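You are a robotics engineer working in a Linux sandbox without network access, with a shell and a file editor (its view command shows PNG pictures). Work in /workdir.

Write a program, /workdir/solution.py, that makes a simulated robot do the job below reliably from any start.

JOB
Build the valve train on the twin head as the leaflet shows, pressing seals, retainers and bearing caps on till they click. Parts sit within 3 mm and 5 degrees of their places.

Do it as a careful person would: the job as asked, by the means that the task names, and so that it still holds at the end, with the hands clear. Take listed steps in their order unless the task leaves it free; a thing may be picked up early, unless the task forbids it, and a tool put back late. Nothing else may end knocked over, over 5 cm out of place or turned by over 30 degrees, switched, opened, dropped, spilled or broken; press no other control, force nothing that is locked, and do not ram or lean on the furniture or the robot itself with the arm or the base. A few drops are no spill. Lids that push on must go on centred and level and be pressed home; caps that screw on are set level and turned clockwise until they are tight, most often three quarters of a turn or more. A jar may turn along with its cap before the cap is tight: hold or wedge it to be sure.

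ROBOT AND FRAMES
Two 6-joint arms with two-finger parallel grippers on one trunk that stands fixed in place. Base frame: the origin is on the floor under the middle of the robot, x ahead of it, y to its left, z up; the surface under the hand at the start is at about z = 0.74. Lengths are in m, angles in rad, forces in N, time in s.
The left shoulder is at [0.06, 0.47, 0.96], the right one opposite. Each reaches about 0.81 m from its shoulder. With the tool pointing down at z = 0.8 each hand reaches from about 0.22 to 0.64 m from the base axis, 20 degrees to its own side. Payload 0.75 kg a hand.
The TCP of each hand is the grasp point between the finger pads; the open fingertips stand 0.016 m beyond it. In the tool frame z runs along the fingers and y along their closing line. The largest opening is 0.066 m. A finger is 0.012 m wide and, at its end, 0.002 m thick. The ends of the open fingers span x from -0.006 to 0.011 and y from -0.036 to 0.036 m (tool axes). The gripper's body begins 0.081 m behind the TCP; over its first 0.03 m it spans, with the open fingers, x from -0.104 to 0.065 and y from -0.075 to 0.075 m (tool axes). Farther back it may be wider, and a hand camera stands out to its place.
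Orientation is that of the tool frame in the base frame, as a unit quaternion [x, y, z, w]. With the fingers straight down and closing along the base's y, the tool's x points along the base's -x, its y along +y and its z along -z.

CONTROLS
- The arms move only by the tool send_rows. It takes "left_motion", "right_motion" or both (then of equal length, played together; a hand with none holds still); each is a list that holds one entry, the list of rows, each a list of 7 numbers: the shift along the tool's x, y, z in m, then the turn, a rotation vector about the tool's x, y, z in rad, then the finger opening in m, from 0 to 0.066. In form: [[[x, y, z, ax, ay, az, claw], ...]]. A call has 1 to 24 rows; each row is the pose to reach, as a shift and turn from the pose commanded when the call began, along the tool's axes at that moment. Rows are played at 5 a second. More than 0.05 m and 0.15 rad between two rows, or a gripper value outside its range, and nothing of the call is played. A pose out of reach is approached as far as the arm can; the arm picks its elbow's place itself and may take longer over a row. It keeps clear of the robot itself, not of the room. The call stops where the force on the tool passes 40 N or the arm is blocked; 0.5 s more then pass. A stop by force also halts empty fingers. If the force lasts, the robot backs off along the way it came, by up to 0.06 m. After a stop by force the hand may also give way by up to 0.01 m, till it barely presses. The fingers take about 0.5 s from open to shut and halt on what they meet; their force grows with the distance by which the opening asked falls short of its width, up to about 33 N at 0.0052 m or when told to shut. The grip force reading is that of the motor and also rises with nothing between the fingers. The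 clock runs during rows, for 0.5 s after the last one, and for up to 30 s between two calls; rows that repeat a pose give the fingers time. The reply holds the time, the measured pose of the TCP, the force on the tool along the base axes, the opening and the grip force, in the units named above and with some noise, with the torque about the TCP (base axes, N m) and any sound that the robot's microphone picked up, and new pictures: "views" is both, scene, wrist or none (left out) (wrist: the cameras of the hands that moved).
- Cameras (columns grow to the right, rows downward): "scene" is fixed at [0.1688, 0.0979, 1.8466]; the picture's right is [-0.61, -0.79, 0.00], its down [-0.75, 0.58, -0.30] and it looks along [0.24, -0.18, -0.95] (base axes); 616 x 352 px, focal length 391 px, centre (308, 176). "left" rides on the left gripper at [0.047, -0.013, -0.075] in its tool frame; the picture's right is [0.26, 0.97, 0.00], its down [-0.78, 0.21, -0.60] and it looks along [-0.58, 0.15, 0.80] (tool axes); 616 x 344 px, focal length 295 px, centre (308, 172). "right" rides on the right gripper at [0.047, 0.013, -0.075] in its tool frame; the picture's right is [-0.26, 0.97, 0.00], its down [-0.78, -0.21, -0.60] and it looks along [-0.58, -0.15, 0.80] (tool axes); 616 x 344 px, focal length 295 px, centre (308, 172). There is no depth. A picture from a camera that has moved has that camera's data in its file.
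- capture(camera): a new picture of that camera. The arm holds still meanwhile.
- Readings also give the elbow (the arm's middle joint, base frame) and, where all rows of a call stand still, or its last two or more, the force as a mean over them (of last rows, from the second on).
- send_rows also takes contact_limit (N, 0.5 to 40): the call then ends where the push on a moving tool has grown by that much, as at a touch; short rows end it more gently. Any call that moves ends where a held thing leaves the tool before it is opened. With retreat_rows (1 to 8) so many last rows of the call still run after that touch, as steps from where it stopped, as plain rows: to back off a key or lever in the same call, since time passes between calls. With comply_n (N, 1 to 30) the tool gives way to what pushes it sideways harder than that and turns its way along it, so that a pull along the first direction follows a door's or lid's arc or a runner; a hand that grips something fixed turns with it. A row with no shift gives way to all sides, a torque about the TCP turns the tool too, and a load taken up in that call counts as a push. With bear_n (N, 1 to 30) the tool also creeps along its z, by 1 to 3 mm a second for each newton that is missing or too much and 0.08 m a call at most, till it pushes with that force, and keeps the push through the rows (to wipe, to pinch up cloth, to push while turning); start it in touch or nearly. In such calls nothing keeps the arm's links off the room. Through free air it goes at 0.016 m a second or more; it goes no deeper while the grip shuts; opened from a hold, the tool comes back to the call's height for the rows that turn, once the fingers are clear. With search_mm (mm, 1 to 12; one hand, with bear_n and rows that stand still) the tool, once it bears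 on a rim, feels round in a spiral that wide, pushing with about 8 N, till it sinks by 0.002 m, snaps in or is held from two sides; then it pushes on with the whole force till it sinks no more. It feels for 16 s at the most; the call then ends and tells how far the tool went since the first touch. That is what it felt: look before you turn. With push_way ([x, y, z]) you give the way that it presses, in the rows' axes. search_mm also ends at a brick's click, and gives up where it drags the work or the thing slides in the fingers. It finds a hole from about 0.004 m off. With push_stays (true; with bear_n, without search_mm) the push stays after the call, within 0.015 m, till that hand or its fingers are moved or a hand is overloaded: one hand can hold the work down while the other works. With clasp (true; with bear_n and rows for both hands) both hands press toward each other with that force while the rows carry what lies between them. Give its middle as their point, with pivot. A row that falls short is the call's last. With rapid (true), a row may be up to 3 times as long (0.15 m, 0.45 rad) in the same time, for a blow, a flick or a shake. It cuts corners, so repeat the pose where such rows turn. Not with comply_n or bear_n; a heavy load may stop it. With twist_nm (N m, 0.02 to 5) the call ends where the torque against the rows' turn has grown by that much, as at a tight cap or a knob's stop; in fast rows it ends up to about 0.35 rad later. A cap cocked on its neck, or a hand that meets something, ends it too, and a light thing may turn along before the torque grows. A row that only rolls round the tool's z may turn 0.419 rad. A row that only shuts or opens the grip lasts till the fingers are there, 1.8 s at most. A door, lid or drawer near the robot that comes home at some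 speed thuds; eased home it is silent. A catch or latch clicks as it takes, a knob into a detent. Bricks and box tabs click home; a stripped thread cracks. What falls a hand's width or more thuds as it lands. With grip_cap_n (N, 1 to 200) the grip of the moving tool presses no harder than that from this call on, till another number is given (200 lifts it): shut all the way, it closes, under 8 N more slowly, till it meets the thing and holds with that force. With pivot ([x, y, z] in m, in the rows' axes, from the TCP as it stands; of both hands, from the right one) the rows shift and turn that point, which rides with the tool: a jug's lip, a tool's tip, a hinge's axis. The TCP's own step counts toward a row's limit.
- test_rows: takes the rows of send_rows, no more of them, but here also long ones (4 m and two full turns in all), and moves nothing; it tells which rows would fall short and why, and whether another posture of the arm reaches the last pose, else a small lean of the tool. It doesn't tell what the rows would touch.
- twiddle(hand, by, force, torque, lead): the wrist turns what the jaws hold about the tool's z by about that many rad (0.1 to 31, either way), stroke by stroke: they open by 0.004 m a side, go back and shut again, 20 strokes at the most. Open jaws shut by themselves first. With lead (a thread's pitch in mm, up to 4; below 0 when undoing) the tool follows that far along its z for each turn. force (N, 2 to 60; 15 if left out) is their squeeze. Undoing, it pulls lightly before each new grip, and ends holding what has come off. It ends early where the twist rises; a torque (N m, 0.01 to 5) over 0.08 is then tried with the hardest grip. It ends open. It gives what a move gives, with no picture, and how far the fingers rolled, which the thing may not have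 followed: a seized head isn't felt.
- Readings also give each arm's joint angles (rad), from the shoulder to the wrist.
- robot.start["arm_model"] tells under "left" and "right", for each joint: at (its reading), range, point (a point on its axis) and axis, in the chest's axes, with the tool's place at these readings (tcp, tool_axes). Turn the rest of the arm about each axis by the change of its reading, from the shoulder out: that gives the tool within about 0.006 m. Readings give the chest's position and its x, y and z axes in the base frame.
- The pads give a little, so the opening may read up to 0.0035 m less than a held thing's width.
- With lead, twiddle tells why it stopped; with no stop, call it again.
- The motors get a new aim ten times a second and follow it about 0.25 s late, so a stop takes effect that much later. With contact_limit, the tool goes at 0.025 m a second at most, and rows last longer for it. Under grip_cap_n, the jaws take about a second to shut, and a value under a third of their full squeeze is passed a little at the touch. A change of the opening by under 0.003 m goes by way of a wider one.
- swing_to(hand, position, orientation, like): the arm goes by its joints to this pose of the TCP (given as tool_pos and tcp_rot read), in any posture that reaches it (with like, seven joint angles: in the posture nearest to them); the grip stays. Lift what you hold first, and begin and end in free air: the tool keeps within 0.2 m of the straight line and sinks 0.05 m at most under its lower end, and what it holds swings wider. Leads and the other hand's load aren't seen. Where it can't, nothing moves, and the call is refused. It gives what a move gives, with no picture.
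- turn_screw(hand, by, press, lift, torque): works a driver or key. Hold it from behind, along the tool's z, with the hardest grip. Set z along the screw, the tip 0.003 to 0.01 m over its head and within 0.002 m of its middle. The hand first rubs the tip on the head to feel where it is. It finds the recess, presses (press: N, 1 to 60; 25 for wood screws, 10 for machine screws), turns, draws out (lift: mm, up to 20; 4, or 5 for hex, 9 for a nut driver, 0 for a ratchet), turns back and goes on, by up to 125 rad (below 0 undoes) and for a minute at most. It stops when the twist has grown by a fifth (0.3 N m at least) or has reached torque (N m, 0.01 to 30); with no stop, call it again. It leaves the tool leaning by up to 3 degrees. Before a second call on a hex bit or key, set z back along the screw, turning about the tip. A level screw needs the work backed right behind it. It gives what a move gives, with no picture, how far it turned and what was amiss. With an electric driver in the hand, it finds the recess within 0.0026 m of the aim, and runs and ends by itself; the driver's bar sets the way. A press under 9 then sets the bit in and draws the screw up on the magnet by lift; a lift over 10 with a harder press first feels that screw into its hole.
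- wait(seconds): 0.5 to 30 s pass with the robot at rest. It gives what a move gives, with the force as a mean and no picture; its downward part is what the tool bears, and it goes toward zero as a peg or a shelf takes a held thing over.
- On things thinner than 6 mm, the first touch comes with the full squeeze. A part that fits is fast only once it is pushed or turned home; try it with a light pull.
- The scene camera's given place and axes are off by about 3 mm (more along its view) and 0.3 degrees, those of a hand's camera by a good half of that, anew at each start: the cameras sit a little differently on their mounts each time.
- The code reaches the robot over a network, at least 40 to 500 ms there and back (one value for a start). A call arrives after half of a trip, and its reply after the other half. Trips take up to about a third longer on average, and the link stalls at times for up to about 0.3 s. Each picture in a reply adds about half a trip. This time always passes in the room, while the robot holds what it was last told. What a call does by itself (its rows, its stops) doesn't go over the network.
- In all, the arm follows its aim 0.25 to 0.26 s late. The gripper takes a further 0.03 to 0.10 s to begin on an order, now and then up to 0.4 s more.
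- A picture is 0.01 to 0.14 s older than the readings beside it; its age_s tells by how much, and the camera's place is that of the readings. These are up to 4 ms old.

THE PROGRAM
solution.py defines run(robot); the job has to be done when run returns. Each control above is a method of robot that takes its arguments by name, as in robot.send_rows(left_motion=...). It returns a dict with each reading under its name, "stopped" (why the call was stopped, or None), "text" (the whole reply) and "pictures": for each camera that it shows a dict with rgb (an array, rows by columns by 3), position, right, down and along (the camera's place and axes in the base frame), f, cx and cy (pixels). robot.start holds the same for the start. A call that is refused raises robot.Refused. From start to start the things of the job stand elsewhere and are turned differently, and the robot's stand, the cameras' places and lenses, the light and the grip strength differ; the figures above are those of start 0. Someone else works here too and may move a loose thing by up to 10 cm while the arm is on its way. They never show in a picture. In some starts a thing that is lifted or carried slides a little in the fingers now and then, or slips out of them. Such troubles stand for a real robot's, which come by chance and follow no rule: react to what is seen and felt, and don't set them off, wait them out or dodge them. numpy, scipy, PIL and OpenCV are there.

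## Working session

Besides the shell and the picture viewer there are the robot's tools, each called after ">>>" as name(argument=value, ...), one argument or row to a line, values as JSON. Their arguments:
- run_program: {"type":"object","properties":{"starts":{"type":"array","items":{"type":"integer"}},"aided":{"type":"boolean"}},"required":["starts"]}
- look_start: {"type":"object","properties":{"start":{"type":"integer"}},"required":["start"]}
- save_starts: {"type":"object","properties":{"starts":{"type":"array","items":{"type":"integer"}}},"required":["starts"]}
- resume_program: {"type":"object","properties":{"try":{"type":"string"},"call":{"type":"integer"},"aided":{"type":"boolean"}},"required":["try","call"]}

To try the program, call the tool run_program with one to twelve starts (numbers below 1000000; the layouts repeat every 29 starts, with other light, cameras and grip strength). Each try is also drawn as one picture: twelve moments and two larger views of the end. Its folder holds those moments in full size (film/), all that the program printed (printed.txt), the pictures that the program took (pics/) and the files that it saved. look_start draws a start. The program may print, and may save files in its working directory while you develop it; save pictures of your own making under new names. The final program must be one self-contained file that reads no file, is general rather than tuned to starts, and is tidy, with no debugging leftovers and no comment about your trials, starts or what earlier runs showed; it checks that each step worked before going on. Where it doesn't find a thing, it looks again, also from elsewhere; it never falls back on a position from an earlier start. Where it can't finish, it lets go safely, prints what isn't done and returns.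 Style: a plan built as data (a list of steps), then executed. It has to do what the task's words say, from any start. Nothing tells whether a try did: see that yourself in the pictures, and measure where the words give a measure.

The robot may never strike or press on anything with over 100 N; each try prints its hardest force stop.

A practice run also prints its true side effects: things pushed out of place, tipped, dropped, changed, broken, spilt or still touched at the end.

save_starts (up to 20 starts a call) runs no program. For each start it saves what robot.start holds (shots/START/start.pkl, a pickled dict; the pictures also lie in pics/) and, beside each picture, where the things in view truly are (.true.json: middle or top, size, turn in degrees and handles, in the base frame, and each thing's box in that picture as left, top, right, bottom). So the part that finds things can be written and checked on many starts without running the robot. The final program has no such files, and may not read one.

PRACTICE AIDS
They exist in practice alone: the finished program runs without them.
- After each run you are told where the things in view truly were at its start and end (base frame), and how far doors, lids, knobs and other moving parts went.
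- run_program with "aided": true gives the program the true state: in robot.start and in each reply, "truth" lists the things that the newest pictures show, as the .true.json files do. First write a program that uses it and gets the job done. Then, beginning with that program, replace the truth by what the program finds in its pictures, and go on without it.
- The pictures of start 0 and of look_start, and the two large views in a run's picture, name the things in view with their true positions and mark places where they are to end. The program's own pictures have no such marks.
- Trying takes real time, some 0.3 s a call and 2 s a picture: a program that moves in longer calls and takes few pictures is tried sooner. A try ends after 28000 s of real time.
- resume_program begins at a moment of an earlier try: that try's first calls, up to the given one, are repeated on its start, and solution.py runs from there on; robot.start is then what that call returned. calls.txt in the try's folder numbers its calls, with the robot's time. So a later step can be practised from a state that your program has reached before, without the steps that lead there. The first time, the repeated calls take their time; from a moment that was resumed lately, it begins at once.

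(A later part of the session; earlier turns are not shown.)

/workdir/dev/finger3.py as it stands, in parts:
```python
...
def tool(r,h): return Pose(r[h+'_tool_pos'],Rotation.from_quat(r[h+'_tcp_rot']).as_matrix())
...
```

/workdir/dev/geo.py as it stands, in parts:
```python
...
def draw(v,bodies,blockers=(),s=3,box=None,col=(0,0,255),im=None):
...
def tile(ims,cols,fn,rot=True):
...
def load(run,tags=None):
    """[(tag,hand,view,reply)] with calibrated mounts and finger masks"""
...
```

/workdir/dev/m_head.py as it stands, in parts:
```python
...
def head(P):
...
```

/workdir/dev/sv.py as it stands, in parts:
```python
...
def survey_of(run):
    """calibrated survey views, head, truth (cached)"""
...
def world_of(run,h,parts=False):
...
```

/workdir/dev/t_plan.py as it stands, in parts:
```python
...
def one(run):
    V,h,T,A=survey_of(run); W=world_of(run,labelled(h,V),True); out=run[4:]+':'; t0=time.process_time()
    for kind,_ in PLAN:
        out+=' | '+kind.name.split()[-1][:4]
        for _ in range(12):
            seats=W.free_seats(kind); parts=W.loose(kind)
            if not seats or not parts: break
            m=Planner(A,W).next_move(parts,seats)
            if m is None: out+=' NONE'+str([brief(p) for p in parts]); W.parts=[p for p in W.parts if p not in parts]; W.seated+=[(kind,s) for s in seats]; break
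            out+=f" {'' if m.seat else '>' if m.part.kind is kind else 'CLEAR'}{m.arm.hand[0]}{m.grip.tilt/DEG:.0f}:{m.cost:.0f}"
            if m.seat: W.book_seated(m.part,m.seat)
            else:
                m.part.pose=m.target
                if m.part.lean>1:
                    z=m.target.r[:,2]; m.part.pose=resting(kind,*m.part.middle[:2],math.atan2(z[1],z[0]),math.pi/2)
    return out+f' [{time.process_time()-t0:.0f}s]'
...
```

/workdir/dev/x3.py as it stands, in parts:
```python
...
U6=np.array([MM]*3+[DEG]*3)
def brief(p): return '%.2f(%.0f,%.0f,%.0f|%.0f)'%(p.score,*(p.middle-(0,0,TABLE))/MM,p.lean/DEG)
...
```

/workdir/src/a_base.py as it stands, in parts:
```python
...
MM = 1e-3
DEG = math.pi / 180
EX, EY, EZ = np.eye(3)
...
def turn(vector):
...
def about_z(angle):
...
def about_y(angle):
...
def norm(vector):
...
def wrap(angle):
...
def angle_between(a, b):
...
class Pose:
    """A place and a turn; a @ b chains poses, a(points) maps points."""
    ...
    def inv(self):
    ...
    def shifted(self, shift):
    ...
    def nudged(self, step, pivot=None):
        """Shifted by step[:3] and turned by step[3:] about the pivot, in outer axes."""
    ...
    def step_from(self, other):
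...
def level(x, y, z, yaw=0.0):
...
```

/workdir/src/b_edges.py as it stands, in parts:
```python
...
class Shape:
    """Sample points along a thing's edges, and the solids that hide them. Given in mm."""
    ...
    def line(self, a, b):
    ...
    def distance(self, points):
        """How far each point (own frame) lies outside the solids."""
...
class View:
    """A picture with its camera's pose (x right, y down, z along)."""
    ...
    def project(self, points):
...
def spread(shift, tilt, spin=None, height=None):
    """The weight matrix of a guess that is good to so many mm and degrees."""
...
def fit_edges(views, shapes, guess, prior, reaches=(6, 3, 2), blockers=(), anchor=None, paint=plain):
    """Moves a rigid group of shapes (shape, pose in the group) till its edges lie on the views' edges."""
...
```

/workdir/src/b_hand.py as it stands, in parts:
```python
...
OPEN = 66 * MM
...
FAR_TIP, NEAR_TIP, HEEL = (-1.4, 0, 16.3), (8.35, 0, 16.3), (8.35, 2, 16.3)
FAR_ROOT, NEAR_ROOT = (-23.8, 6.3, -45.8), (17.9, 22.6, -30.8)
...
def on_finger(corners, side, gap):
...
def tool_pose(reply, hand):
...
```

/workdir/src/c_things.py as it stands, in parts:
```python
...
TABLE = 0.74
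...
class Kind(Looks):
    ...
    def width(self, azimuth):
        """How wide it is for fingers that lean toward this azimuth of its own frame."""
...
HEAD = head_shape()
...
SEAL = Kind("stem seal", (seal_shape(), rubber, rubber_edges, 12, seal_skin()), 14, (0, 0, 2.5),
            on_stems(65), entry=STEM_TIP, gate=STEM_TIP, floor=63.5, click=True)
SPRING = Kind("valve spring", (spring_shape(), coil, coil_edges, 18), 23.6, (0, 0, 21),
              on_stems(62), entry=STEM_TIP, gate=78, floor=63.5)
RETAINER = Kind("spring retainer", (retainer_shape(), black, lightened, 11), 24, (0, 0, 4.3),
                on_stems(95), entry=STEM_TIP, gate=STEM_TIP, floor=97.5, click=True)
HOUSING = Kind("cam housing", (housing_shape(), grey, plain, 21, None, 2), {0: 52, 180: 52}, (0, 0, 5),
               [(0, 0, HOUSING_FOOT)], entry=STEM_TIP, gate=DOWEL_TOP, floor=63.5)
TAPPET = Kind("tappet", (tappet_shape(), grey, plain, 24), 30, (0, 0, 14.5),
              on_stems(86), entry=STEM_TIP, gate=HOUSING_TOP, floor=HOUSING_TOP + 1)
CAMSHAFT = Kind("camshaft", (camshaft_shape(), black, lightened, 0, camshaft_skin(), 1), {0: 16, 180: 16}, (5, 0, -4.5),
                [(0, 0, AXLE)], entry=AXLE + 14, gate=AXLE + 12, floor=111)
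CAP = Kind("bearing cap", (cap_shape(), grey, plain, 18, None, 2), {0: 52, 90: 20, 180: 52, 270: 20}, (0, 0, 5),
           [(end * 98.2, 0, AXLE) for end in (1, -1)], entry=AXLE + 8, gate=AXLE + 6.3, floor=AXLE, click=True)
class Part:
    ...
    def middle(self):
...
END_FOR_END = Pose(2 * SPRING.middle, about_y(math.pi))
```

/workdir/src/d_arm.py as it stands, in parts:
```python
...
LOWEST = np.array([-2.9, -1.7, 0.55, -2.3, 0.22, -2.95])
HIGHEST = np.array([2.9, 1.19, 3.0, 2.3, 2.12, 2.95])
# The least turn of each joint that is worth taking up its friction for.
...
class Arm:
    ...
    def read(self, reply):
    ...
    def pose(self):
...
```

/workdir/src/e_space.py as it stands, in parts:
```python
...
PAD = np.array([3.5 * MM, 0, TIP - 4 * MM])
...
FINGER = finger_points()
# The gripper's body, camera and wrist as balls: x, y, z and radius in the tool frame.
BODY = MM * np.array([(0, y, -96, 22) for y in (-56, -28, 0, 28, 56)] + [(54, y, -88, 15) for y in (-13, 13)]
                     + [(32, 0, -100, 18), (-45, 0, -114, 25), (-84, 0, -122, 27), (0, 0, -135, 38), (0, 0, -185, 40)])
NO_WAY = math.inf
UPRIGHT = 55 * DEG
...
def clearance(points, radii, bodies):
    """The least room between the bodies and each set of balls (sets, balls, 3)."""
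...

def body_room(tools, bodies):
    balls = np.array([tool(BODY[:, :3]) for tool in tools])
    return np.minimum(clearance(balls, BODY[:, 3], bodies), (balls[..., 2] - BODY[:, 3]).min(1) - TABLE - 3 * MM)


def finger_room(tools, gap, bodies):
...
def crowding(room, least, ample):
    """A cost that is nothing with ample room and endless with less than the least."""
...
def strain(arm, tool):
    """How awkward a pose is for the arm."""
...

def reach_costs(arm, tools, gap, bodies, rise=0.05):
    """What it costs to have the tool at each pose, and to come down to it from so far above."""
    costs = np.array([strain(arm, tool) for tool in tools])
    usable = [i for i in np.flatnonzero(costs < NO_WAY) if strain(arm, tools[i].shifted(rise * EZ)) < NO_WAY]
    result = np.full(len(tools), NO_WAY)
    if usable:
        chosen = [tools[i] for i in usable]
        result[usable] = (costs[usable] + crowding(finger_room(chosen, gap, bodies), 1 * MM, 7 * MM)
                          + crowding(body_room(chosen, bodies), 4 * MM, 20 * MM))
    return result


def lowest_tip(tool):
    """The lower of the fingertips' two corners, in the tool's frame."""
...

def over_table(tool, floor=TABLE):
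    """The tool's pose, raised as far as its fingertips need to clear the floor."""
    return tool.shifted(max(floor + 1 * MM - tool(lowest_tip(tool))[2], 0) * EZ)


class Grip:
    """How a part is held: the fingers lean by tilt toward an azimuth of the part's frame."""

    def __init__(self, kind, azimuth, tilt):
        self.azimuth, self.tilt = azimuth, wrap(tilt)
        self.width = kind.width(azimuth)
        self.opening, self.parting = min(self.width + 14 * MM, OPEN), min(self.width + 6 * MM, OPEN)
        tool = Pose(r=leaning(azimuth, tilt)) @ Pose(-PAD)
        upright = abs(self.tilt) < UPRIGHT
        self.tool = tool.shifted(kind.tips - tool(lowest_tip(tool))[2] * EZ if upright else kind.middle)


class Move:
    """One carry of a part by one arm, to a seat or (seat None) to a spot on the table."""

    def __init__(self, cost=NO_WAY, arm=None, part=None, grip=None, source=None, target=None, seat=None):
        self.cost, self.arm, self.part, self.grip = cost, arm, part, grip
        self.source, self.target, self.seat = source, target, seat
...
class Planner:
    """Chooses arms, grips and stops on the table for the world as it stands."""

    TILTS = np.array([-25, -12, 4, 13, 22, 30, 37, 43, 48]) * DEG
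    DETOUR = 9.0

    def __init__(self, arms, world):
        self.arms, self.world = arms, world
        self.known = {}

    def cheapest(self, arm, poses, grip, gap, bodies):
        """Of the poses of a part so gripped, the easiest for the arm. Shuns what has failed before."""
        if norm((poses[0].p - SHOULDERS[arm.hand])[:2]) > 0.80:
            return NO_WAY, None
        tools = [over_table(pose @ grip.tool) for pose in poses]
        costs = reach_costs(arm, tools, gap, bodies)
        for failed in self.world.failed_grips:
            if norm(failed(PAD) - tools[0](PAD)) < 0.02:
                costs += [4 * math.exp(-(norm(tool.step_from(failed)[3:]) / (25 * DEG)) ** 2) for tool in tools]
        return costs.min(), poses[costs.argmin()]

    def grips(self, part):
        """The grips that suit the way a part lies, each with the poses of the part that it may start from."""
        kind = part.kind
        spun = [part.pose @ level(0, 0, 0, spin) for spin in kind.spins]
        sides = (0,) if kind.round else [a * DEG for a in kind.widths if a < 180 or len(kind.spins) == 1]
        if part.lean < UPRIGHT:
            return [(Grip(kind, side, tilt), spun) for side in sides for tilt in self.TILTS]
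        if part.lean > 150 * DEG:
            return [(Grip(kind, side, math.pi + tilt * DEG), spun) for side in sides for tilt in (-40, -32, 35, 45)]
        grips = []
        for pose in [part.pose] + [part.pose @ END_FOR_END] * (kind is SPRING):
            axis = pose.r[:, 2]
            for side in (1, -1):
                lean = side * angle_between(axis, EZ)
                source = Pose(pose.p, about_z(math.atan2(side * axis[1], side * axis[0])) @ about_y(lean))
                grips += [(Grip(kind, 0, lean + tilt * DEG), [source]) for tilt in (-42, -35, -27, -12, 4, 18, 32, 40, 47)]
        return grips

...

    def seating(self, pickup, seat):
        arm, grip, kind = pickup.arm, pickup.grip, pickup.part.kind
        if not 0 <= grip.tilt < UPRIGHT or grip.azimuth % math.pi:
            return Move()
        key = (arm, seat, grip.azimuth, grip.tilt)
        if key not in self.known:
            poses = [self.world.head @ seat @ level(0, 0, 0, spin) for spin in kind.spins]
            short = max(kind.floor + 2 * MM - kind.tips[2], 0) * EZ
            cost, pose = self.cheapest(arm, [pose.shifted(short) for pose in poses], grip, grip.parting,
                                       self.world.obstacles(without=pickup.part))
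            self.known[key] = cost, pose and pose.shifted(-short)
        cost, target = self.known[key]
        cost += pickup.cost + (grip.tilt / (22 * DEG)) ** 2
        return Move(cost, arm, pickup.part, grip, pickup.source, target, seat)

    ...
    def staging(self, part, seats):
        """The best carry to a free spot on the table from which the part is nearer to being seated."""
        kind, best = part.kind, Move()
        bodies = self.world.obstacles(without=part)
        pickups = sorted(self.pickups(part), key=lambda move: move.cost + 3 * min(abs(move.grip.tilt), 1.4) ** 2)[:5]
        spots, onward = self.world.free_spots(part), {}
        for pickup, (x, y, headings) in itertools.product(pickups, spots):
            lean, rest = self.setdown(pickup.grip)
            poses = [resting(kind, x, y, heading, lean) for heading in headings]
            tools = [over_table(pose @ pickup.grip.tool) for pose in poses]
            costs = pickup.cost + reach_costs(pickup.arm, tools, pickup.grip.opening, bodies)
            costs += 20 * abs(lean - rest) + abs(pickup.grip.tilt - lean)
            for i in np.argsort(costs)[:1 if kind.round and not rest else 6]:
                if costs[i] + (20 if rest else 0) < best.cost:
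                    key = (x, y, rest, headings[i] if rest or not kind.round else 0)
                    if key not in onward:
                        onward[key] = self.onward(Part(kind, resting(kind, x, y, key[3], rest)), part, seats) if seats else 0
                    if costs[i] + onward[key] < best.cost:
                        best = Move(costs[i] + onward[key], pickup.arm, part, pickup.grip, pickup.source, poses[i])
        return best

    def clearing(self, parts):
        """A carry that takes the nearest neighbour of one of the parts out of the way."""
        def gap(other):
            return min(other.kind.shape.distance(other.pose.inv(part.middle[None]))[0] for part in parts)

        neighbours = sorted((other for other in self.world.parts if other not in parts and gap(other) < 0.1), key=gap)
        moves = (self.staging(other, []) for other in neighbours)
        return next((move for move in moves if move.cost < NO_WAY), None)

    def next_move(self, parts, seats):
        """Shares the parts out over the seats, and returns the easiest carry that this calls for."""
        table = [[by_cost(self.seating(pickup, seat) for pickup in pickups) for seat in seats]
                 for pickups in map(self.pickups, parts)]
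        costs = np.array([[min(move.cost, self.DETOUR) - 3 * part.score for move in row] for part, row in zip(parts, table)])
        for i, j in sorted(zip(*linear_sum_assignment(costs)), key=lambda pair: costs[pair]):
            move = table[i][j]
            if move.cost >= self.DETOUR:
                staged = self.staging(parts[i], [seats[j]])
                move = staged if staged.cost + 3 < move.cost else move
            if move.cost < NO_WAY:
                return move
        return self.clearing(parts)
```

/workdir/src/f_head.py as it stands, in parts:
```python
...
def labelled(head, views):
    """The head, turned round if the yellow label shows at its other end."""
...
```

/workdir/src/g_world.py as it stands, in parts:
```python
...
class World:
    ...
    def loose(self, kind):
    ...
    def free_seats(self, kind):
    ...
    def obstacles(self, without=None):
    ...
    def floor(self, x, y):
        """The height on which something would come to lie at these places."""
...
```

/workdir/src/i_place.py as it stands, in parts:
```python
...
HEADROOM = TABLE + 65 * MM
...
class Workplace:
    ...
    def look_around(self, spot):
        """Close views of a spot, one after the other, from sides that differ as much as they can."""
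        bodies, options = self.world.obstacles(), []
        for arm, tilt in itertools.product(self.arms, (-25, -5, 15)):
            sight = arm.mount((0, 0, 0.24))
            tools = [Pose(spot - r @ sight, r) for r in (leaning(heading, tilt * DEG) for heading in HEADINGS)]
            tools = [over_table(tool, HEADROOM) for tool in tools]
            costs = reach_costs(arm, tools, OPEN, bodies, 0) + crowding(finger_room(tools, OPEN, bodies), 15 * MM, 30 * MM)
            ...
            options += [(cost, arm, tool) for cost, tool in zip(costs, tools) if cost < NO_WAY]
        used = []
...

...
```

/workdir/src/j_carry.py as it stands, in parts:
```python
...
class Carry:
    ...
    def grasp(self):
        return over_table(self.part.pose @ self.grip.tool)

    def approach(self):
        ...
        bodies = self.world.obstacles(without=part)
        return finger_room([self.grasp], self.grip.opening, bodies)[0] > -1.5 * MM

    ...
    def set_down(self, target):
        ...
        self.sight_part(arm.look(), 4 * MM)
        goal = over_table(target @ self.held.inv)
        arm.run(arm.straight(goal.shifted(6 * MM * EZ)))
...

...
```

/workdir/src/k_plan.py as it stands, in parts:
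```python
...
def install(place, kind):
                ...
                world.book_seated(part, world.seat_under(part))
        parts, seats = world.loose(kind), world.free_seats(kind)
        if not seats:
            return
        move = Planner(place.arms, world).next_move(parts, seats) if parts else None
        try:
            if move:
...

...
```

```bash
cd /workdir; python - <<'E'
import pickle,numpy as np
r=pickle.load(open('shots/0/start.pkl','rb'))
m=r['arm_model']['right']
print(m.keys() if isinstance(m,dict) else type(m))
for k,v in m.items():
    if isinstance(v,list) and isinstance(v[0],dict):
        for j in v: print(j)
    else: print(k,v)
print(r['text'][:1500])
E
cat dev/kin.py; ls pics v | head -80
```

```text
dict_keys(['at', 'range', 'point', 'axis', 'slides', 'tcp', 'tool_axes'])
at [0.90792, 0.2892, 0.0, 1.3165, 0.00122, 1.55317, 0.90373]
range [[-3.05433, 3.05433], [-1.81514, 1.22173], [0.0, 0.0], [0.03491, 3.10669], [-3.05433, 3.05433], [-1.8326, 2.19911], [-3.05433, 3.05433]]
point [[0.06, -0.47, -0.048], [0.06, -0.47, 0.0], [0.06, -0.47, 0.0], [0.1478, -0.3576, 0.2706], [0.2708, -0.2, 0.2636], [0.3323, -0.1213, 0.2601], [0.3311, -0.1226, 0.1554]]
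axis [[0.0, 0.0, 1.0], [-0.7882, 0.6155, 0.0], [0.0, 0.0, 0.0], [-0.7882, 0.6155, 0.0], [0.6151, 0.7877, -0.0348], [-0.7881, 0.6155, 0.0012], [-0.0115, -0.0128, -0.9999]]
slides [False, False, False, False, False, False, False]
tcp [0.3301, -0.1238, 0.0604]
tool_axes [[-0.9999, -0.0033, 0.0108], [-0.0034, 0.9999, -0.0128], [-0.0107, -0.0128, -0.9999]]
time: 0.0
left_tool_pos: [0.3169, 0.1567, 1.0673]
left_tcp_rot: [0.002, 1.0, 0.005, -0.004]
left_wrist_force: [-0.5, 0.3, 0.0]
left_wrist_torque: [-0.01, -0.01, -0.04]
left_finger_gap: 0.066
left_grip_force: 0.0
left_joint angles: [0.885, 0.168, 0.0, 1.333, 0.0, 1.656, 0.881]
left_elbow: [0.129, 0.386, 1.2461]
right_tool_pos: [0.3301, -0.1239, 1.0203]
right_tcp_rot: [-0.002, 1.0, -0.006, -0.005]
right_wrist_force: [-0.1, -0.6, 1.1]
right_wrist_torque: [0.0, -0.01, 0.02]
right_finger_gap: 0.066
right_grip_force: 0.0
right_joint angles: [0.908, 0.29, 0.0, 1.316, 0.002, 1.553, 0.904]
right_elbow: [0.148, -0.358, 1.2311]
chest position: [-0.0001, 0.0001, 0.96]
chest axes: [[1.0, -0.0002, 0.0], [0.0002, 1.0, 0.0], [0.0, 0.0, 1.0]]
import numpy as np
from scipy.spatial.transform import Rotation as Rot
def rv(v): return Rot.from_rotvec(np.asarray(v,float)).as_matrix()
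def tovec(R): return Rot.from_matrix(R).as_rotvec()
def Rz(a): c,s=np.cos(a),np.sin(a); return np.array([[c,-s,0],[s,c,0],[0,0,1.]])
def Ry(a): c,s=np.cos(a),np.sin(a); return np.array([[c,0,s],[0,1,0],[-s,0,c]])
SG={'left':-1,'right':1}
IDX=[0,1,3,4,5,6]
G=dict(l1=.3058,off=.1956,l2=.3002,l3=.1997)
def fk(h,q,G=G):
    s=SG[h]; R=Rz(s*q[0]); p=np.array([.06,-.47*s,.96])
    p=p+R@Ry(q[1]+G['off'])@[0,0,G['l1']]; R=R@Ry(q[1]+q[2]); p=p+R@[0,0,G['l2']]
    R=R@Rz(s*q[3])@Ry(q[4])@Rz(s*q[5]); return p+R@[0,0,G['l3']],R
def ik(h,p,R,G=G):
    s=SG[h]; w=p-R[:,2]*G['l3']-[.06,-.47*s,.96]; a=np.arctan2(w[1],w[0]); r=np.hypot(w[0],w[1]); d=np.hypot(r,w[2])
    l1,l2=G['l1'],G['l2']; e=np.arccos(np.clip((d*d-l1*l1-l2*l2)/(2*l1*l2),-1,1))
    u=np.arctan2(r,w[2])-np.arctan2(l2*np.sin(e),l1+l2*np.cos(e))
    M=(Rz(a)@Ry(u+e)).T@R
    b=np.arccos(np.clip(M[2,2],-1,1)); c=np.arctan2(M[1,2],M[0,2]); f=np.arctan2(M[2,1],-M[2,0])
    return np.array([s*a,u-G['off'],e+G['off'],s*c,b,s*f])
pics:

v:
a.png
b.png
cal_008_start0.pkl
cal_008_start11.pkl
cal_008_start19.pkl
cal_008_start23.pkl
cal_009_start0.pkl
cal_009_start19.pkl
cal_012_start1.pkl
cal_012_start13.pkl
cal_012_start17.pkl
cal_012_start18.pkl
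cal_012_start20.pkl
cal_012_start21.pkl
cal_012_start22.pkl
cal_012_start28.pkl
cal_012_start3.pkl
cal_012_start4.pkl
cal_012_start6.pkl
cal_012_start9.pkl
cal_old
found_008_start0.pkl
found_008_start11.pkl
found_008_start19.pkl
found_008_start23.pkl
found_009_start19.pkl
found_012_start1.pkl
found_012_start13.pkl
found_012_start17.pkl
found_012_start18.pkl
found_012_start20.pkl
found_012_start21.pkl
found_012_start22.pkl
found_012_start28.pkl
found_012_start3.pkl
found_012_start4.pkl
found_012_start6.pkl
found_012_start9.pkl
lim.pkl
obs.pkl
t6.txt
```

```bash
cd /workdir; export OMP_NUM_THREADS=1; sed -i 's/HIGHEST = np.array(\[2.9, 1.19,/HIGHEST = np.array([2.9, 1.205,/' src/d_arm.py; cat > dev/t10.py <<'E'
exec(open('/workdir/dev/sv.py').read())
for run,kind,xy,late in (('012_start13',SEAL,(.561,-.049),0),('012_start28',TAPPET,(.572,-.022),1),('012_start28',TAPPET,(.572,-.022),0),('012_start28',TAPPET,(.636,-.071),1)):
    V,h,T,A=survey_of(run); W=world_of(run,labelled(h,V),True)
    if late:
        W.seated=[(k,s) for k in (SEAL,SPRING,RETAINER,HOUSING) for s in k.seats]; W.parts=[p for p in W.parts if p.kind in (TAPPET,CAMSHAFT,CAP)]
    p=min(W.loose(kind),key=lambda p:norm(p.middle[:2]-xy)); print(run,late,brief(p))
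    B=W.obstacles(p)
    for slant in (0,8,-8,15,-15,22,-22):
      R=[]
      for a in A:
        for tilt in np.arange(-40,50,5):
            g=Grip(kind,0,tilt*DEG); t0=g.tool@Pose(PAD)@Pose(r=turn(EX*slant*DEG))@Pose(-PAD)
            tools=[over_table(level(*p.pose.p,az*DEG)@t0) for az in np.arange(0,360,5)]; s=np.array([max(strain(a,t),strain(a,t.shifted(.05*EZ))) for t in tools]); tools=[t for t,x in zip(tools,s) if x<NO_WAY]
            if tools:
                br=body_room(tools,B)/MM; fr=finger_room(tools,g.opening,B)/MM; i=np.argmax(np.minimum(br,fr*3))
                R.append((round(min(br[i],3*fr[i])),a.hand[0],int(tilt),round(wrap(tools[i].yaw+math.pi)/DEG),round(br[i]),round(fr[i])))
      print('  slant',slant,sorted(R)[::-1][:3])
E
python dev/t10.py; ls runs/007_start0/pics | head -50; grep -n "hand" dev/*.py | grep -i "body\|look at" | head
```

```text
012_start13 0 0.58(561,-49,6|0)
  slant 0 [(-2, 'r', -30, -90, -2, 1), (-4, 'r', 35, 90, -4, 1), (-6, 'r', -25, -95, 1, -2)]
  slant 8 [(2, 'r', 45, 105, 2, 2), (-1, 'r', -15, -165, 0, 0), (-4, 'r', 40, 105, -4, 1)]
  slant -8 [(0, 'r', -40, -75, 0, 2), (-2, 'r', 40, 80, -2, 0), (-4, 'r', -20, -80, -4, -1)]
  slant 15 [(5, 'r', -10, -170, 5, 5), (3, 'r', 45, 115, 7, 1), (2, 'r', -15, -170, 2, 3)]
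  slant -15 [(0, 'r', -40, -65, 7, 0), (-3, 'r', 10, -10, 1, -1), (-5, 'r', 15, 25, -5, 3)]
  slant 22 [(1, 'r', -20, -145, 12, 0), (-1, 'r', -10, 175, 2, 0), (-2, 'r', 0, 170, 2, -1)]
  slant -22 [(-2, 'r', 0, -15, -1, -1), (-4, 'r', 20, 35, -4, 0), (-5, 'r', 25, 40, 2, -2)]
012_start28 1 0.67(572,-22,12|1)
  slant 0 [(-11, 'r', 45, 85, -11, -1), (-13, 'r', 25, 45, -13, -1), (-14, 'r', -35, -100, -14, -3)]
  slant 8 [(-9, 'r', -30, -120, -9, 0), (-12, 'r', -35, -115, -9, -4), (-12, 'l', 35, -35, -12, -4)]
  slant -8 [(-1, 'r', 30, 55, -1, 1), (-11, 'r', 35, 65, -5, -4), (-12, 'r', 40, 70, -8, -4)]
  slant 15 [(-12, 'r', 45, 105, -12, 2), (-12, 'r', -35, -125, -12, -1), (-12, 'r', -40, -120, -12, -3)]
  slant -15 [(1, 'r', 30, 45, 1, 4), (-1, 'r', 35, 55, 1, 0), (-6, 'r', 25, 35, -6, 6)]
  slant 22 [(-4, 'r', -10, 165, -4, 0), (-10, 'r', 45, 115, -10, 0), (-10, 'r', 30, 120, -10, 0)]
  slant -22 [(3, 'r', 30, 40, 3, 8), (-2, 'r', 35, 45, -2, 3), (-4, 'r', 25, 30, -4, 10)]
012_start28 0 0.67(572,-22,12|1)
  slant 0 [(-3, 'r', 45, 85, 15, -1), (-3, 'r', 25, 35, 3, -1), (-7, 'r', -25, -120, -3, -2)]
  slant 8 [(3, 'r', 45, 95, 9, 1), (2, 'r', 40, 95, 15, 1), (-5, 'r', -25, -175, -5, 7)]
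  slant -8 [(10, 'r', 25, 35, 10, 4), (4, 'r', -35, -85, 14, 1), (2, 'r', 30, 35, 2, 1)]
  slant 15 [(4, 'r', 30, 105, 9, 1), (2, 'r', 45, 105, 2, 2), (2, 'r', 40, 105, 7, 1)]
  slant -15 [(9, 'r', 25, 35, 9, 8), (6, 'r', 20, 5, 6, 15), (5, 'r', 30, 45, 5, 4)]
  slant 22 [(0, 'r', 30, 120, 6, 0), (0, 'r', -10, 165, 2, 0), (-1, 'r', 35, 115, 3, 0)]
  slant -22 [(10, 'r', 15, 0, 10, 16), (8, 'r', 20, 15, 8, 17), (5, 'r', 25, 30, 5, 12)]
012_start28 1 0.75(636,-71,12|1)
  slant 0 [(40, 'r', 35, 55, 40, 35), (38, 'r', 40, 60, 38, 37), (35, 'r', -40, -115, 35, 36)]
  slant 8 [(35, 'r', 35, 70, 35, 34), (32, 'r', 40, 75, 32, 36), (30, 'r', 45, 80, 30, 35)]
  slant -8 [(40, 'r', 40, 50, 40, 35), (35, 'r', 45, 50, 35, 38), (33, 'r', 35, 40, 33, 34)]
  slant 15 [(29, 'r', -40, -135, 29, 31), (28, 'r', 35, 85, 28, 35), (26, 'r', 45, 90, 26, 30)]
  slant -15 [(35, 'r', 40, 40, 35, 33), (34, 'r', 35, 35, 34, 36), (33, 'r', 45, 45, 33, 32)]
  slant 22 [(25, 'r', 35, 100, 25, 30), (23, 'r', 40, 100, 23, 30), (23, 'r', 30, 95, 23, 29)]
  slant -22 [(37, 'r', 40, 35, 37, 30), (30, 'r', 35, 25, 30, 30), (29, 'r', 45, 35, 29, 33)]
000_left.json
000_left.png
000_right.json
000_right.png
000_scene.json
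000_scene.png
002_left.json
002_left.png
002_right.json
002_right.png
003_left.json
003_left.png
003_right.json
003_right.png
005_left.json
005_left.png
005_right.json
005_right.png
006_left.json
006_left.png
006_right.json
006_right.png
007_left.json
007_left.png
007_right.json
007_right.png
009_left.json
009_left.png
009_right.json
009_right.png
013_left.json
013_left.png
015_left.json
015_left.png
019_left.json
019_left.png
023_right.json
023_right.png
026_right.json
026_right.png
027_right.json
027_right.png
029_right.json
029_right.png
030_right.json
030_right.png
032_right.json
032_right.png
033_right.json
033_right.png
```

```bash
cd /workdir; python - <<'E'
import pickle
L=pickle.load(open('runs/007_start0/log.pkl','rb'))
print([(i,e[0],list(e[1].get('pictures',{}))) for i,e in enumerate(L) if e[1].get('pictures')])
import cv2,numpy as np
ims=[cv2.imread(f'runs/007_start0/pics/{n}.png') for n in ('013_left','015_left','019_left','009_left')]
ims=[(255*(i/255)**.55).astype(np.uint8) for i in ims]
cv2.imwrite('v/a.png',np.vstack([np.hstack(ims[:2]),np.hstack(ims[2:])]))
E
```

```text
[(0, 'start', ['scene', 'right', 'left']), (2, 'gap', ['right', 'left']), (3, 'gap', ['right', 'left']), (4, 'gap', ['right', 'left']), (5, 'gap', ['right', 'left']), (6, 'gap', ['right', 'left']), (7, 'gap', ['right', 'left']), (10, 'hand', ['left']), (12, 'hand', ['left']), (15, 'hand', ['left']), (18, 'look', ['right']), (20, 'look', ['right']), (21, 'look', ['right']), (22, 'look', ['right']), (23, 'look', ['right']), (24, 'look', ['right']), (25, 'look', ['right']), (26, 'look', ['right']), (27, 'look', ['right']), (28, 'look', ['right']), (29, 'look', ['right']), (30, 'look', ['right'])]
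```

View /workdir/v/a.png

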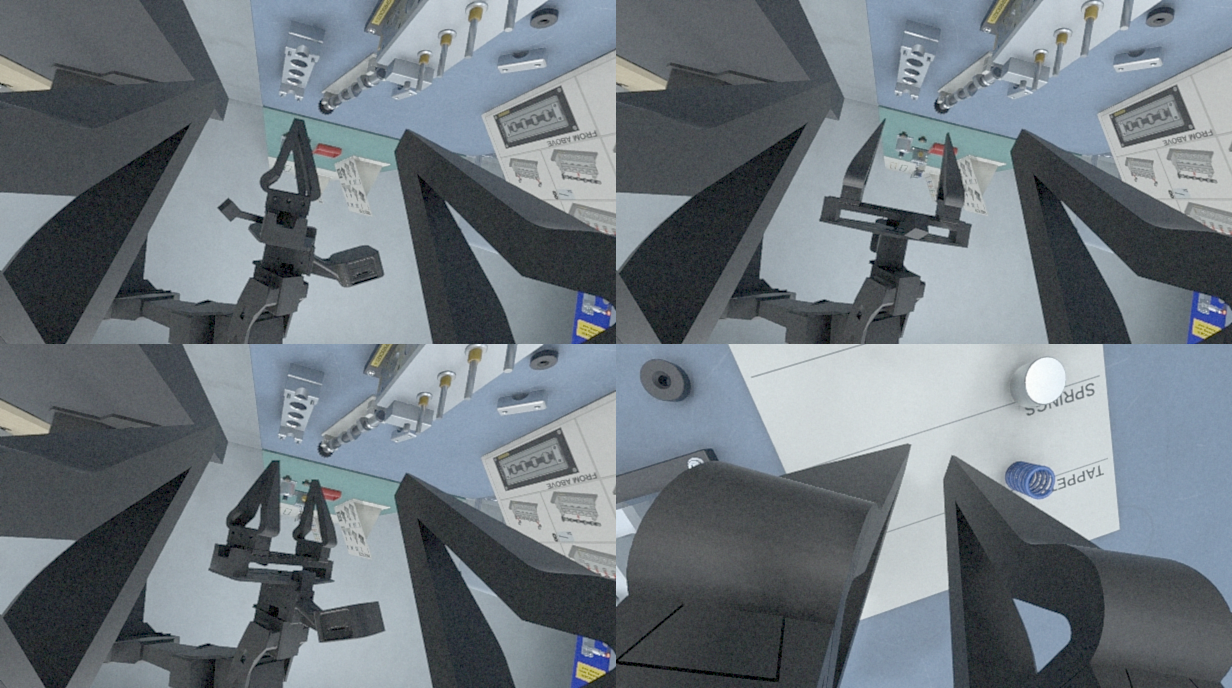

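```bash
cd /workdir; cat > dev/m_body.py <<'E'
exec(open('/workdir/dev/geo.py').read())
V=load('007_start0',['hand'])
def box(x0,x1,y0,y1,z0,z1,pose=Pose()):
    s=Shape(1.5); s.box(x0,x1,y0,y1,z0,z1,'tbu'); return s,pose
parts=eval(open('dev/body.txt').read())
ims=[]
for v in V:
    T=tool_pose(v.reply,'right'); g=v.reply['right_finger_gap']
    f=Shape(1.0)
    for side in (1,-1):
        for a,b,e in ((FAR_TIP,FAR_ROOT,1),(FAR_TIP,NEAR_TIP,1),(HEEL,NEAR_ROOT,1)):
            a,b=on_finger([a,b],side,g); f.line(a,b)
    v.covered[:]=0
    v.rgb=(255*(v.rgb/255)**.6).astype(np.uint8)
    B=[(f,Pose())]+parts
    fit=fit_edges([v],B,T,spread(8,3),(14,10,7,5,3,2,2)); print(fit.share,fit.pose.step_from(T)/U6,(fit.pose.inv(v.pose.p))/MM)
    im=draw(v,[(s,fit.pose@p) for s,p in B],s=4)
    c=v.project(fit.pose((0,0,-.065))).astype(int)*4
    ims.append(im[max(c[1]-400,0):c[1]+400,c[0]-340:c[0]+460])
tile(ims,3,'v/a.png',rot=False)
E
cat > dev/body.txt <<'E'
[box(-15,15,-75,75,-108,-81),box(-7,7,-7,7,-16,0,Pose((.047,.013,-.075-.002),np.array([[-.26,-.78,-.58],[.97,-.21,-.15],[0,-.6,.8]]))),
 box(-21,21,-21,21,-23,0,Pose((-.0825,0,-.1046),about_y(25*DEG)))]
E
python dev/m_body.py
```

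```text
Traceback (most recent call last):
  File "/workdir/dev/m_body.py", line 20, in <module>
    tile(ims,3,'v/a.png',rot=False)
    ~~~~^^^^^^^^^^^^^^^^^^^^^^^^^^^
  File "<string>", line 15, in tile
ValueError: max() iterable argument is empty
```

```bash
cd /workdir; python - <<'E'
import pickle
L=pickle.load(open('runs/007_start0/log.pkl','rb'))
for i in (9,10,11,12,14,15): print(i,L[i][0],{k:(v if not isinstance(v,dict) else list(v)) for k,v in L[i][1].items() if 'tool_pos' in k or 'rot' in k or 'pict' in k or 'gap' in k})
print({k:v for k,v in L[10][1]['pictures']['left'].items() if k!='rgb'})
E
```

```text
9 move {'left_tool_pos': [0.3566, 0.1032, 0.9787], 'left_tcp_rot': [0.636, 0.64, -0.31, 0.3], 'left_finger_gap': 0.066, 'right_tool_pos': [0.3566, -0.1218, 0.9302], 'right_tcp_rot': [-0.006, 1.0, -0.007, -0.008], 'right_finger_gap': 0.066, 'pictures': []}
10 hand {'pictures': ['left']}
11 move {'left_tool_pos': [0.357, 0.1028, 0.9792], 'left_tcp_rot': [0.636, 0.64, -0.31, 0.301], 'left_finger_gap': 0.066, 'right_tool_pos': [0.3584, -0.1221, 0.9302], 'right_tcp_rot': [0.705, 0.709, -0.009, 0.0], 'right_finger_gap': 0.066, 'pictures': []}
12 hand {'pictures': ['left']}
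14 move {'left_tool_pos': [0.3575, 0.1024, 0.9796], 'left_tcp_rot': [0.636, 0.639, -0.31, 0.301], 'left_finger_gap': 0.066, 'right_tool_pos': [0.3584, -0.122, 0.9305], 'right_tcp_rot': [-0.382, 0.924, -0.004, -0.009], 'right_finger_gap': 0.066, 'pictures': []}
15 hand {'pictures': ['left']}
{'position': array([0.3448, 0.1918, 0.9892]), 'right': array([ 0.9637,  0.1601, -0.2137]), 'down': array([ 0.2199, -0.0217,  0.9752]), 'along': array([ 0.1515, -0.9869, -0.056 ]), 'f': 295.4, 'cx': 308.0, 'cy': 172.0, 'age_s': 0.036}
```

```bash
cd /workdir; python - <<'E'
s=open('dev/m_body.py').read()
s=s.replace("V=load('007_start0',['hand'])","""L=pickle.load(open('runs/007_start0/log.pkl','rb')); V=[]
for i in (10,12,15):
    v=View(L[i][1]['pictures']['left']); v.reply=L[i-1][1]; V.append(v)""")
s=s.replace("    fit=fit_edges([v],B,T,spread(8,3),(14,10,7,5,3,2,2))","    fit=max((fit_edges([v],B,T.shifted((dx,0,dz)),spread(8,3),(10,7,5,3,2,2)) for dx in np.arange(-.02,.021,.01) for dz in np.arange(-.02,.021,.01)),key=lambda f:f.share)")
s=s.replace("im[max(c[1]-400,0):c[1]+400,c[0]-340:c[0]+460]","im[max(c[1]-380,0):c[1]+340,c[0]-300:c[0]+440]")
open('dev/m_body.py','w').write(s)
E
python dev/m_body.py
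```

```text
0.4354423786929667 [16.58 11.99 10.9   0.04 -0.69  0.27] [ 23.58 301.37 -52.03]
0.42206254581603325 [ 16.55 -11.62   6.58  -6.83   0.36   0.34] [315.72 -27.68 -94.39]
0.37041167215283594 [14.28 -0.86 18.06 -4.23 -0.12 -2.99] [-185.54  248.37  -68.23]
```

View /workdir/v/a.png

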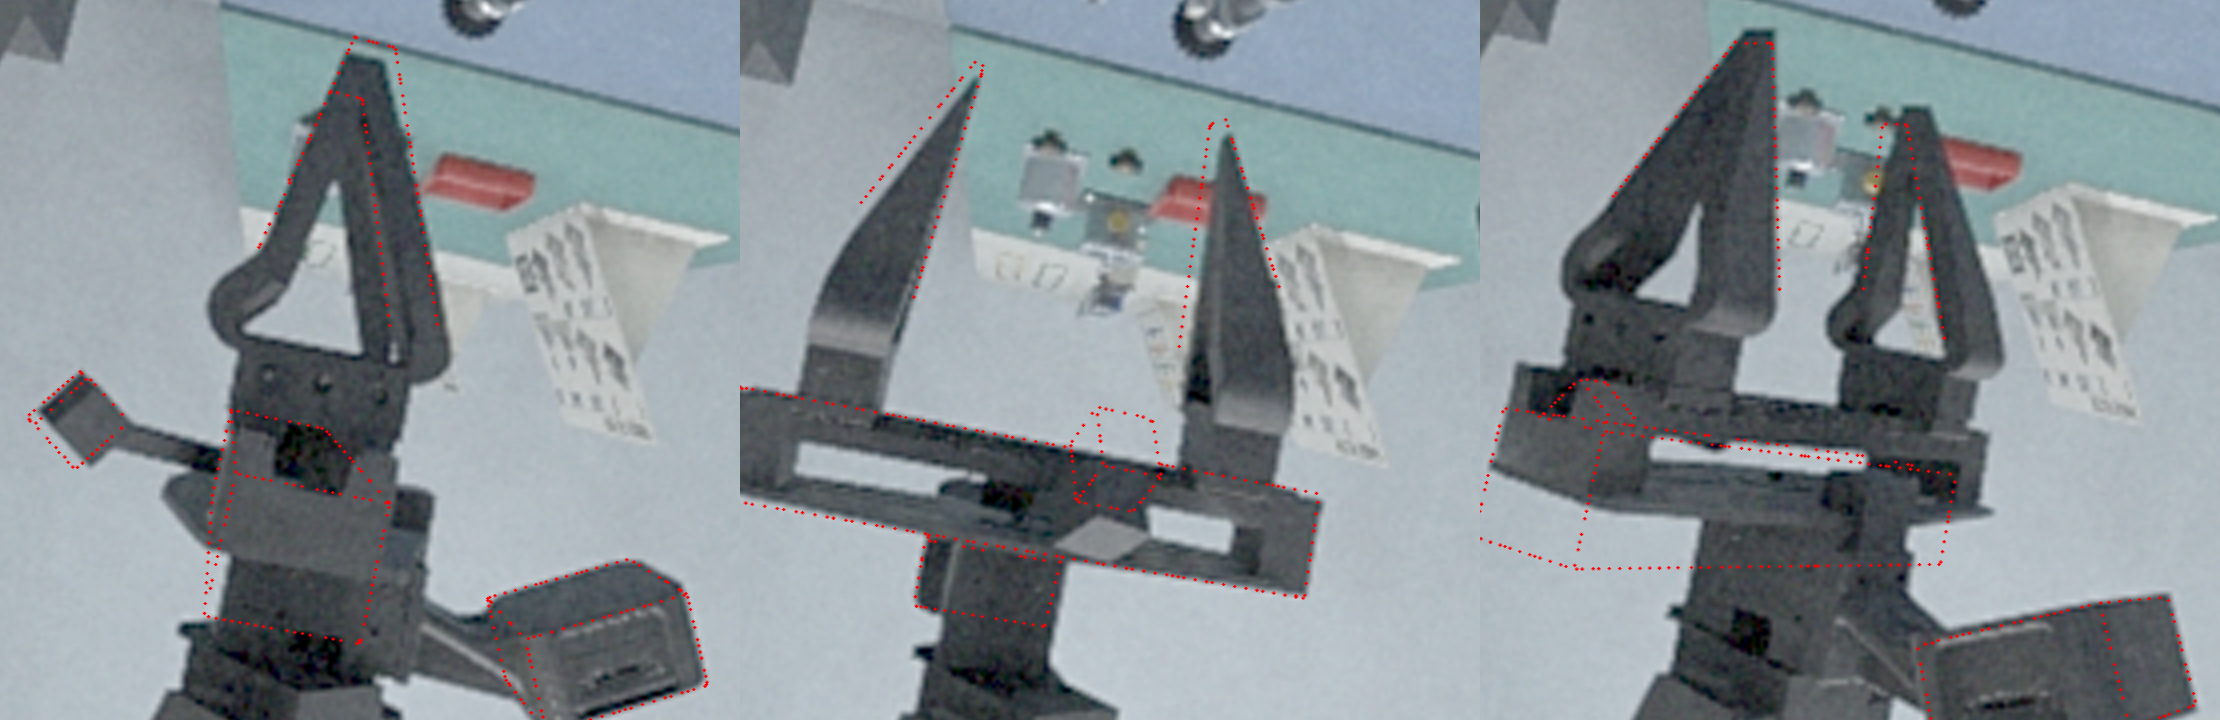

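```bash
cd /workdir; export OMP_NUM_THREADS=1; python - <<'E'
s=open('src/e_space.py').read()
def sub(a,b):
    global s
    assert a in s,a; s=s.replace(a,b,1)
a=s.index("# The gripper's body, camera"); b=s.index('NO_WAY = math.inf')
s=s[:a]+'''# The gripper's rail, its edges, the mount behind it and the wrist as balls: x, y, z and radius in the tool frame.
BODY = MM * np.array([(0, y, -96, 15) for y in range(-60, 61, 20)]
                     + [(x, y, -86, 5) for x in (-13, 13) for y in range(-70, 71, 14)]
                     + [(x, y, -100, 5) for x in (-13, 17) for y in (-70, 70)]
                     + [(-45, 0, -118, 20), (-86, 0, -116, 25), (0, 0, -135, 36), (0, 0, -185, 40)]
                     + [(x, y, -103 + 0.45 * (x + 82), 6) for x in (-97, -68) for y in (-15, 15)])
CAMERA = {"left": MM * np.array([(53, -14, -84, 12), (33, -12, -87, 6)]),
          "right": MM * np.array([(53, 14, -84, 12), (33, 12, -87, 6)])}
'''+s[b:]
sub('''def body_room(tools, bodies):
    balls = np.array([tool(BODY[:, :3]) for tool in tools])
    return np.minimum(clearance(balls, BODY[:, 3], bodies), (balls[..., 2] - BODY[:, 3]).min(1) - TABLE - 3 * MM)
''','''def body_room(arm, tools, bodies):
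    body = np.vstack([BODY, CAMERA[arm.hand]])
    balls = np.array([tool(body[:, :3]) for tool in tools])
    return np.minimum(clearance(balls, body[:, 3], bodies), (balls[..., 2] - body[:, 3]).min(1) - TABLE - 3 * MM)
''')
sub('''def reach_costs(arm, tools, gap, bodies, rise=0.05):
    """What it costs to have the tool at each pose, and to come down to it from so far above."""''','''def reach_costs(arm, tools, gap, bodies, rise=0.05, cramped=False):
    """What it costs to have the tool at each pose, and to come down to it from so far above."""
    margin = -1 * MM if cramped else 1 * MM''')
sub('''crowding(finger_room(chosen, gap, bodies), 1 * MM, 7 * MM)
                          + crowding(body_room(chosen, bodies), 4 * MM, 20 * MM))''','''crowding(finger_room(chosen, gap, bodies), margin, 7 * MM)
                          + crowding(body_room(arm, chosen, bodies), 2 * margin + 3 * MM, 20 * MM))''')
sub('''def over_table(tool, floor=TABLE):
    """The tool's pose, raised as far as its fingertips need to clear the floor."""
    return tool.shifted(max(floor + 1 * MM - tool(lowest_tip(tool))[2], 0) * EZ)
''','''def over_table(tool, gap, floor=TABLE):
    """The tool's pose, raised as far as its fingertips need to clear the floor."""
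    lowest = tool(lowest_tip(tool))[2] - abs(tool.r[2, 1]) * (gap / 2 + 2 * MM)
    return tool.shifted(max(floor + 1 * MM - lowest, 0) * EZ)
''')
sub('''    """How a part is held: the fingers lean by tilt toward an azimuth of the part's frame."""

    def __init__(self, kind, azimuth, tilt):
        self.azimuth, self.tilt = azimuth, wrap(tilt)
        self.width = kind.width(azimuth)
        self.opening, self.parting = min(self.width + 14 * MM, OPEN), min(self.width + 6 * MM, OPEN)
''','''    """How a part is held: the fingers lean by tilt toward an azimuth of the part's frame.

    In a cramped place they open less, and may come at a slant to the side; the part lines up as they close.
    """

    def __init__(self, kind, azimuth, tilt, slant=0.0, cramped=False):
        self.azimuth, self.tilt, self.cramped = azimuth, wrap(tilt), cramped
        self.width = kind.width(azimuth)
        self.opening = min(self.width + (9 if cramped else 14) * MM, OPEN)
        self.parting = min(self.width + 6 * MM, OPEN)
''')
sub('''else kind.middle)
''','''else kind.middle)
        slanted = self.tool.nudged(np.r_[0, 0, 0, about_z(azimuth) @ EX * slant], self.tool(PAD))
        self.approach = slanted.shifted(-abs(slant) * self.width / 4 * EZ * upright)

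    def grasp(self, pose):
        """The tool's pose for taking a part that has this pose."""
        return over_table(pose @ self.approach, self.opening)
''')
sub('''        tools = [over_table(pose @ grip.tool) for pose in poses]
        costs = reach_costs(arm, tools, gap, bodies)
''','''        tools = [grip.grasp(pose) for pose in poses]
        costs = reach_costs(arm, tools, gap, bodies, cramped=grip.cramped)
''')
a=s.index('    def grips(self, part):'); b=s.index('    def seating(')
s=s[:a]+'''    def grips(self, part, cramped):
        """The grips that suit the way a part lies, each with the poses of the part that it may start from."""
        kind = part.kind
        spins = np.arange(72) * 5 * DEG if cramped and kind.round else kind.spins
        spun = [part.pose @ level(0, 0, 0, spin) for spin in spins]
        sides = (0,) if kind.round else [a * DEG for a in kind.widths if a < 180 or len(kind.spins) == 1]
        if part.lean < UPRIGHT:
            ways = [(side, tilt, spun) for side in sides for tilt in self.TILTS[not cramped:]]
        elif part.lean > 150 * DEG:
            ways = [(side, math.pi + tilt * DEG, spun) for side in sides for tilt in (-40, -32, 35, 45)]
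        else:
            ways = []
            for pose, side in itertools.product([part.pose] + [part.pose @ END_FOR_END] * (kind is SPRING), (1, -1)):
                axis = pose.r[:, 2]
                lean = side * angle_between(axis, EZ)
                source = Pose(pose.p, about_z(math.atan2(side * axis[1], side * axis[0])) @ about_y(lean))
                ways += [(0, lean + tilt * DEG, [source]) for tilt in (-42, -35, -27, -12, 4, 18, 32, 40, 47)]
        slants = np.array([-20, -14, -7, 0, 7, 14, 20]) * DEG if cramped and not kind.large else [0]
        return [(Grip(kind, side, tilt, slant, cramped), poses) for side, tilt, poses in ways for slant in slants]

    def pickups(self, part, original=None, cramped=False):
        bodies = self.world.obstacles(without=original or part)
        moves, aloft = [], Pose((0, 0, 2))
        for arm, (grip, poses) in itertools.product(self.arms, self.grips(part, cramped)):
            if body_room(arm, [aloft @ grip.tool], [(part.kind.shape, aloft)])[0] > 5 * MM:
                cost, source = self.cheapest(arm, poses, grip, grip.opening, bodies)
                if cost < NO_WAY:
                    moves.append(Move(cost + 4 * abs(grip.grasp(source).r[2, 1]), arm, part, grip, source))
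        return moves

'''+s[b:]
sub('TILTS = np.array([-25, -12,','TILTS = np.array([-37, -25, -12,')
sub('''        pickups = sorted(self.pickups(part), key=lambda move: move.cost + 3 * min(abs(move.grip.tilt), 1.4) ** 2)[:5]
''','''        pickups = self.pickups(part) or self.pickups(part, cramped=True)
        pickups = sorted(pickups, key=lambda move: move.cost + 2 * min(abs(move.grip.tilt), 1.4) ** 2)[:5]
''')
sub('tools = [over_table(pose @ pickup.grip.tool) for pose in poses]','tools = [over_table(pose @ pickup.grip.tool, 0) for pose in poses]')
sub('''    def next_move(self, parts, seats):
''','''    def rescue(self, kind):
        """A carry that fetches a part from where it would be walled in once the seats of this kind are filled."""
        world, later = self.world, World()
        later.head, later.fixtures = world.head, world.fixtures
        later.seated = world.seated + [(kind, seat) for seat in world.free_seats(kind)]
        for part in world.parts:
            if HEAD.distance(world.head.inv(part.middle[None]))[0] < 0.1 and not Planner(self.arms, later).pickups(part):
                seats = world.free_seats(part.kind)
                move = self.easiest([part], seats) if part.kind is kind else self.staging(part, seats)
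                if move.cost < NO_WAY:
                    return move
        return Move()

    def easiest(self, parts, seats):
''')
sub('''            if move.cost < NO_WAY:
                return move
        return self.clearing(parts)
''','''            if move.cost < NO_WAY:
                return move
        return Move()

    def next_move(self, kind):
        parts, seats = self.world.loose(kind), self.world.free_seats(kind)
        for way in (lambda: self.rescue(kind), lambda: self.easiest(parts, seats), lambda: self.clearing(parts)):
            move = way()
            if move.cost < NO_WAY:
                return move
        return None
''')
sub('if move.cost < NO_WAY), None)','if move.cost < NO_WAY), Move())')
open('src/e_space.py','w').write(s)
s=open('src/i_place.py').read()
sub('body_room(tools, bodies)','body_room(arm, tools, bodies)')
sub('over_table(tool, HEADROOM)','over_table(tool, OPEN, HEADROOM)')
open('src/i_place.py','w').write(s)
s=open('src/j_carry.py').read()
sub('return over_table(self.part.pose @ self.grip.tool)','return self.grip.grasp(self.part.pose)')
sub('over_table(target @ self.held.inv)','over_table(target @ self.held.inv, self.grip.opening)')
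sub("self.grip.opening, bodies)[0] > -1.5 * MM","self.grip.opening, bodies)[0] > -2 * MM")
open('src/j_carry.py','w').write(s)
s=open('src/k_plan.py').read()
sub('''        parts, seats = world.loose(kind), world.free_seats(kind)
        if not seats:
            return
        move = Planner(place.arms, world).next_move(parts, seats) if parts else None
''','''        if not world.free_seats(kind):
            return
        move = Planner(place.arms, world).next_move(kind) if world.loose(kind) else None
''')
open('src/k_plan.py','w').write(s)
s=open('dev/t_plan.py').read()
sub('next_move(parts,seats)','next_move(kind)')
sub("'CLEAR'","'*'+m.part.kind.name[-4:]+brief(m.part)")
sub("{m.arm.hand[0]}","{'C'*m.grip.cramped}{m.arm.hand[0]}")
open('dev/t_plan.py','w').write(s)
s=open('dev/t6.py').read()
open('dev/t6.py','w').write(s)
E
time python dev/t6.py > v/t6.txt; grep -c . v/t6.txt; grep "MISS\|?\[\|YAW" v/t6.txt | cut -c1-200 | head -40
```

```text
170
  board     5s 0.67?[44,25,74,0] | 0.44?
  board     4s 0.81?[44,25,74,0]
  rest      3s 0.75?[45,-35,76,1] | 0.71?
  seal      1s 0.69:6 0.63?[32,-4,75,0] 0.43:2(156/180) 0.31:7(91/90)
  cap       3s 0.57?[56,-28,75,1] 0.55?[35,-15,75,0] | 0.30?
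  board     3s 0.89?[39,20,74,0]
  rest      3s 0.86?[44,-45,76,0] | 0.84?
  etainer   2s 0.77:2 0.66:1 0.63:6 0.21?[20,38,75,0] | 0.20? MISS[0.344, -0.021, 0.745]0
  board     3s 0.80?[45,26,74,0]
  amshaft   6s 0.18?[53,-38,77,0] MISS[0.526, -0.338, 0.756]11
  rest      2s 0.85?[44,-36,75,0] | 0.68?
  seal      2s 0.63:3 0.61:6 0.54:6 0.54?[38,-15,75,0]
  etainer   2s 0.61?[60,-1,75,0] 0.61:4 0.58:10 0.51?[72,29,74,2] | 0.39:8(37/43)
  cap       3s 0.54?[38,-20,75,0] 0.45?[72,-37,75,1] | 0.32?
  board     3s 0.93?[40,20,74,0]
  rest      3s 0.86?[44,-43,75,0] | 0.84?
  etainer   2s 0.79:3 0.67:2 0.62:5 0.27?[45,-54,75,0] | 0.25? MISS[0.344, -0.021, 0.745]0
  board     3s 0.81?[44,30,74,0]
  rest      3s 0.70?[47,-29,76,0] | 0.63?
  etainer   1s 0.78:3 0.72:2 0.66?[31,25,75,5] 0.58:3 | 0.19?
  cap       3s 0.65?[61,-8,75,1] 0.46?[72,-20,75,1] | 0.28?
  board     3s 0.81?[40,30,74,0]
  rest      3s 0.70?[40,-27,75,1] | 0.70?
  board     4s 0.88?[34,24,74,0]
  rest      3s 0.89?[39,-36,76,0] | 0.74?
  cap       3s 0.63?[49,-5,75,1] 0.50:3 | 0.33?
  board     4s 0.72?[38,21,74,0]
  rest      4s 0.97?[39,-40,76,0] | 0.79?
  cap       4s 0.63?[50,-34,75,1] 0.51?[59,-22,75,1] | 0.34?
  board     5s 0.74?[44,25,74,0]
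  rest      3s 0.79?[44,-41,76,0] | 0.79?
  cap       4s 0.64?[52,-34,75,0] 0.54?[68,-24,75,1] | 0.40?
  board     5s 0.82?[44,25,74,0]
  rest      4s 0.90?[44,-37,75,0] | 0.75?
  seal      2s 0.73?[30,-5,75,0] 0.63:8 0.63:7 0.62:5
  etainer   2s 0.77?[37,26,75,0] 0.74:7 0.72:4 0.64:4 | 0.24?
  cap       4s 0.81?[49,-22,75,1] 0.62?[58,-26,75,0] | 0.51?
  board     4s 0.74?[38,21,74,0]
  rest      3s 0.95?[41,-39,75,0] | 0.77?
  board     4s 0.85?[40,30,74,0]
real	4m27.812s
user	8m13.670s
sys	0m10.250s
```

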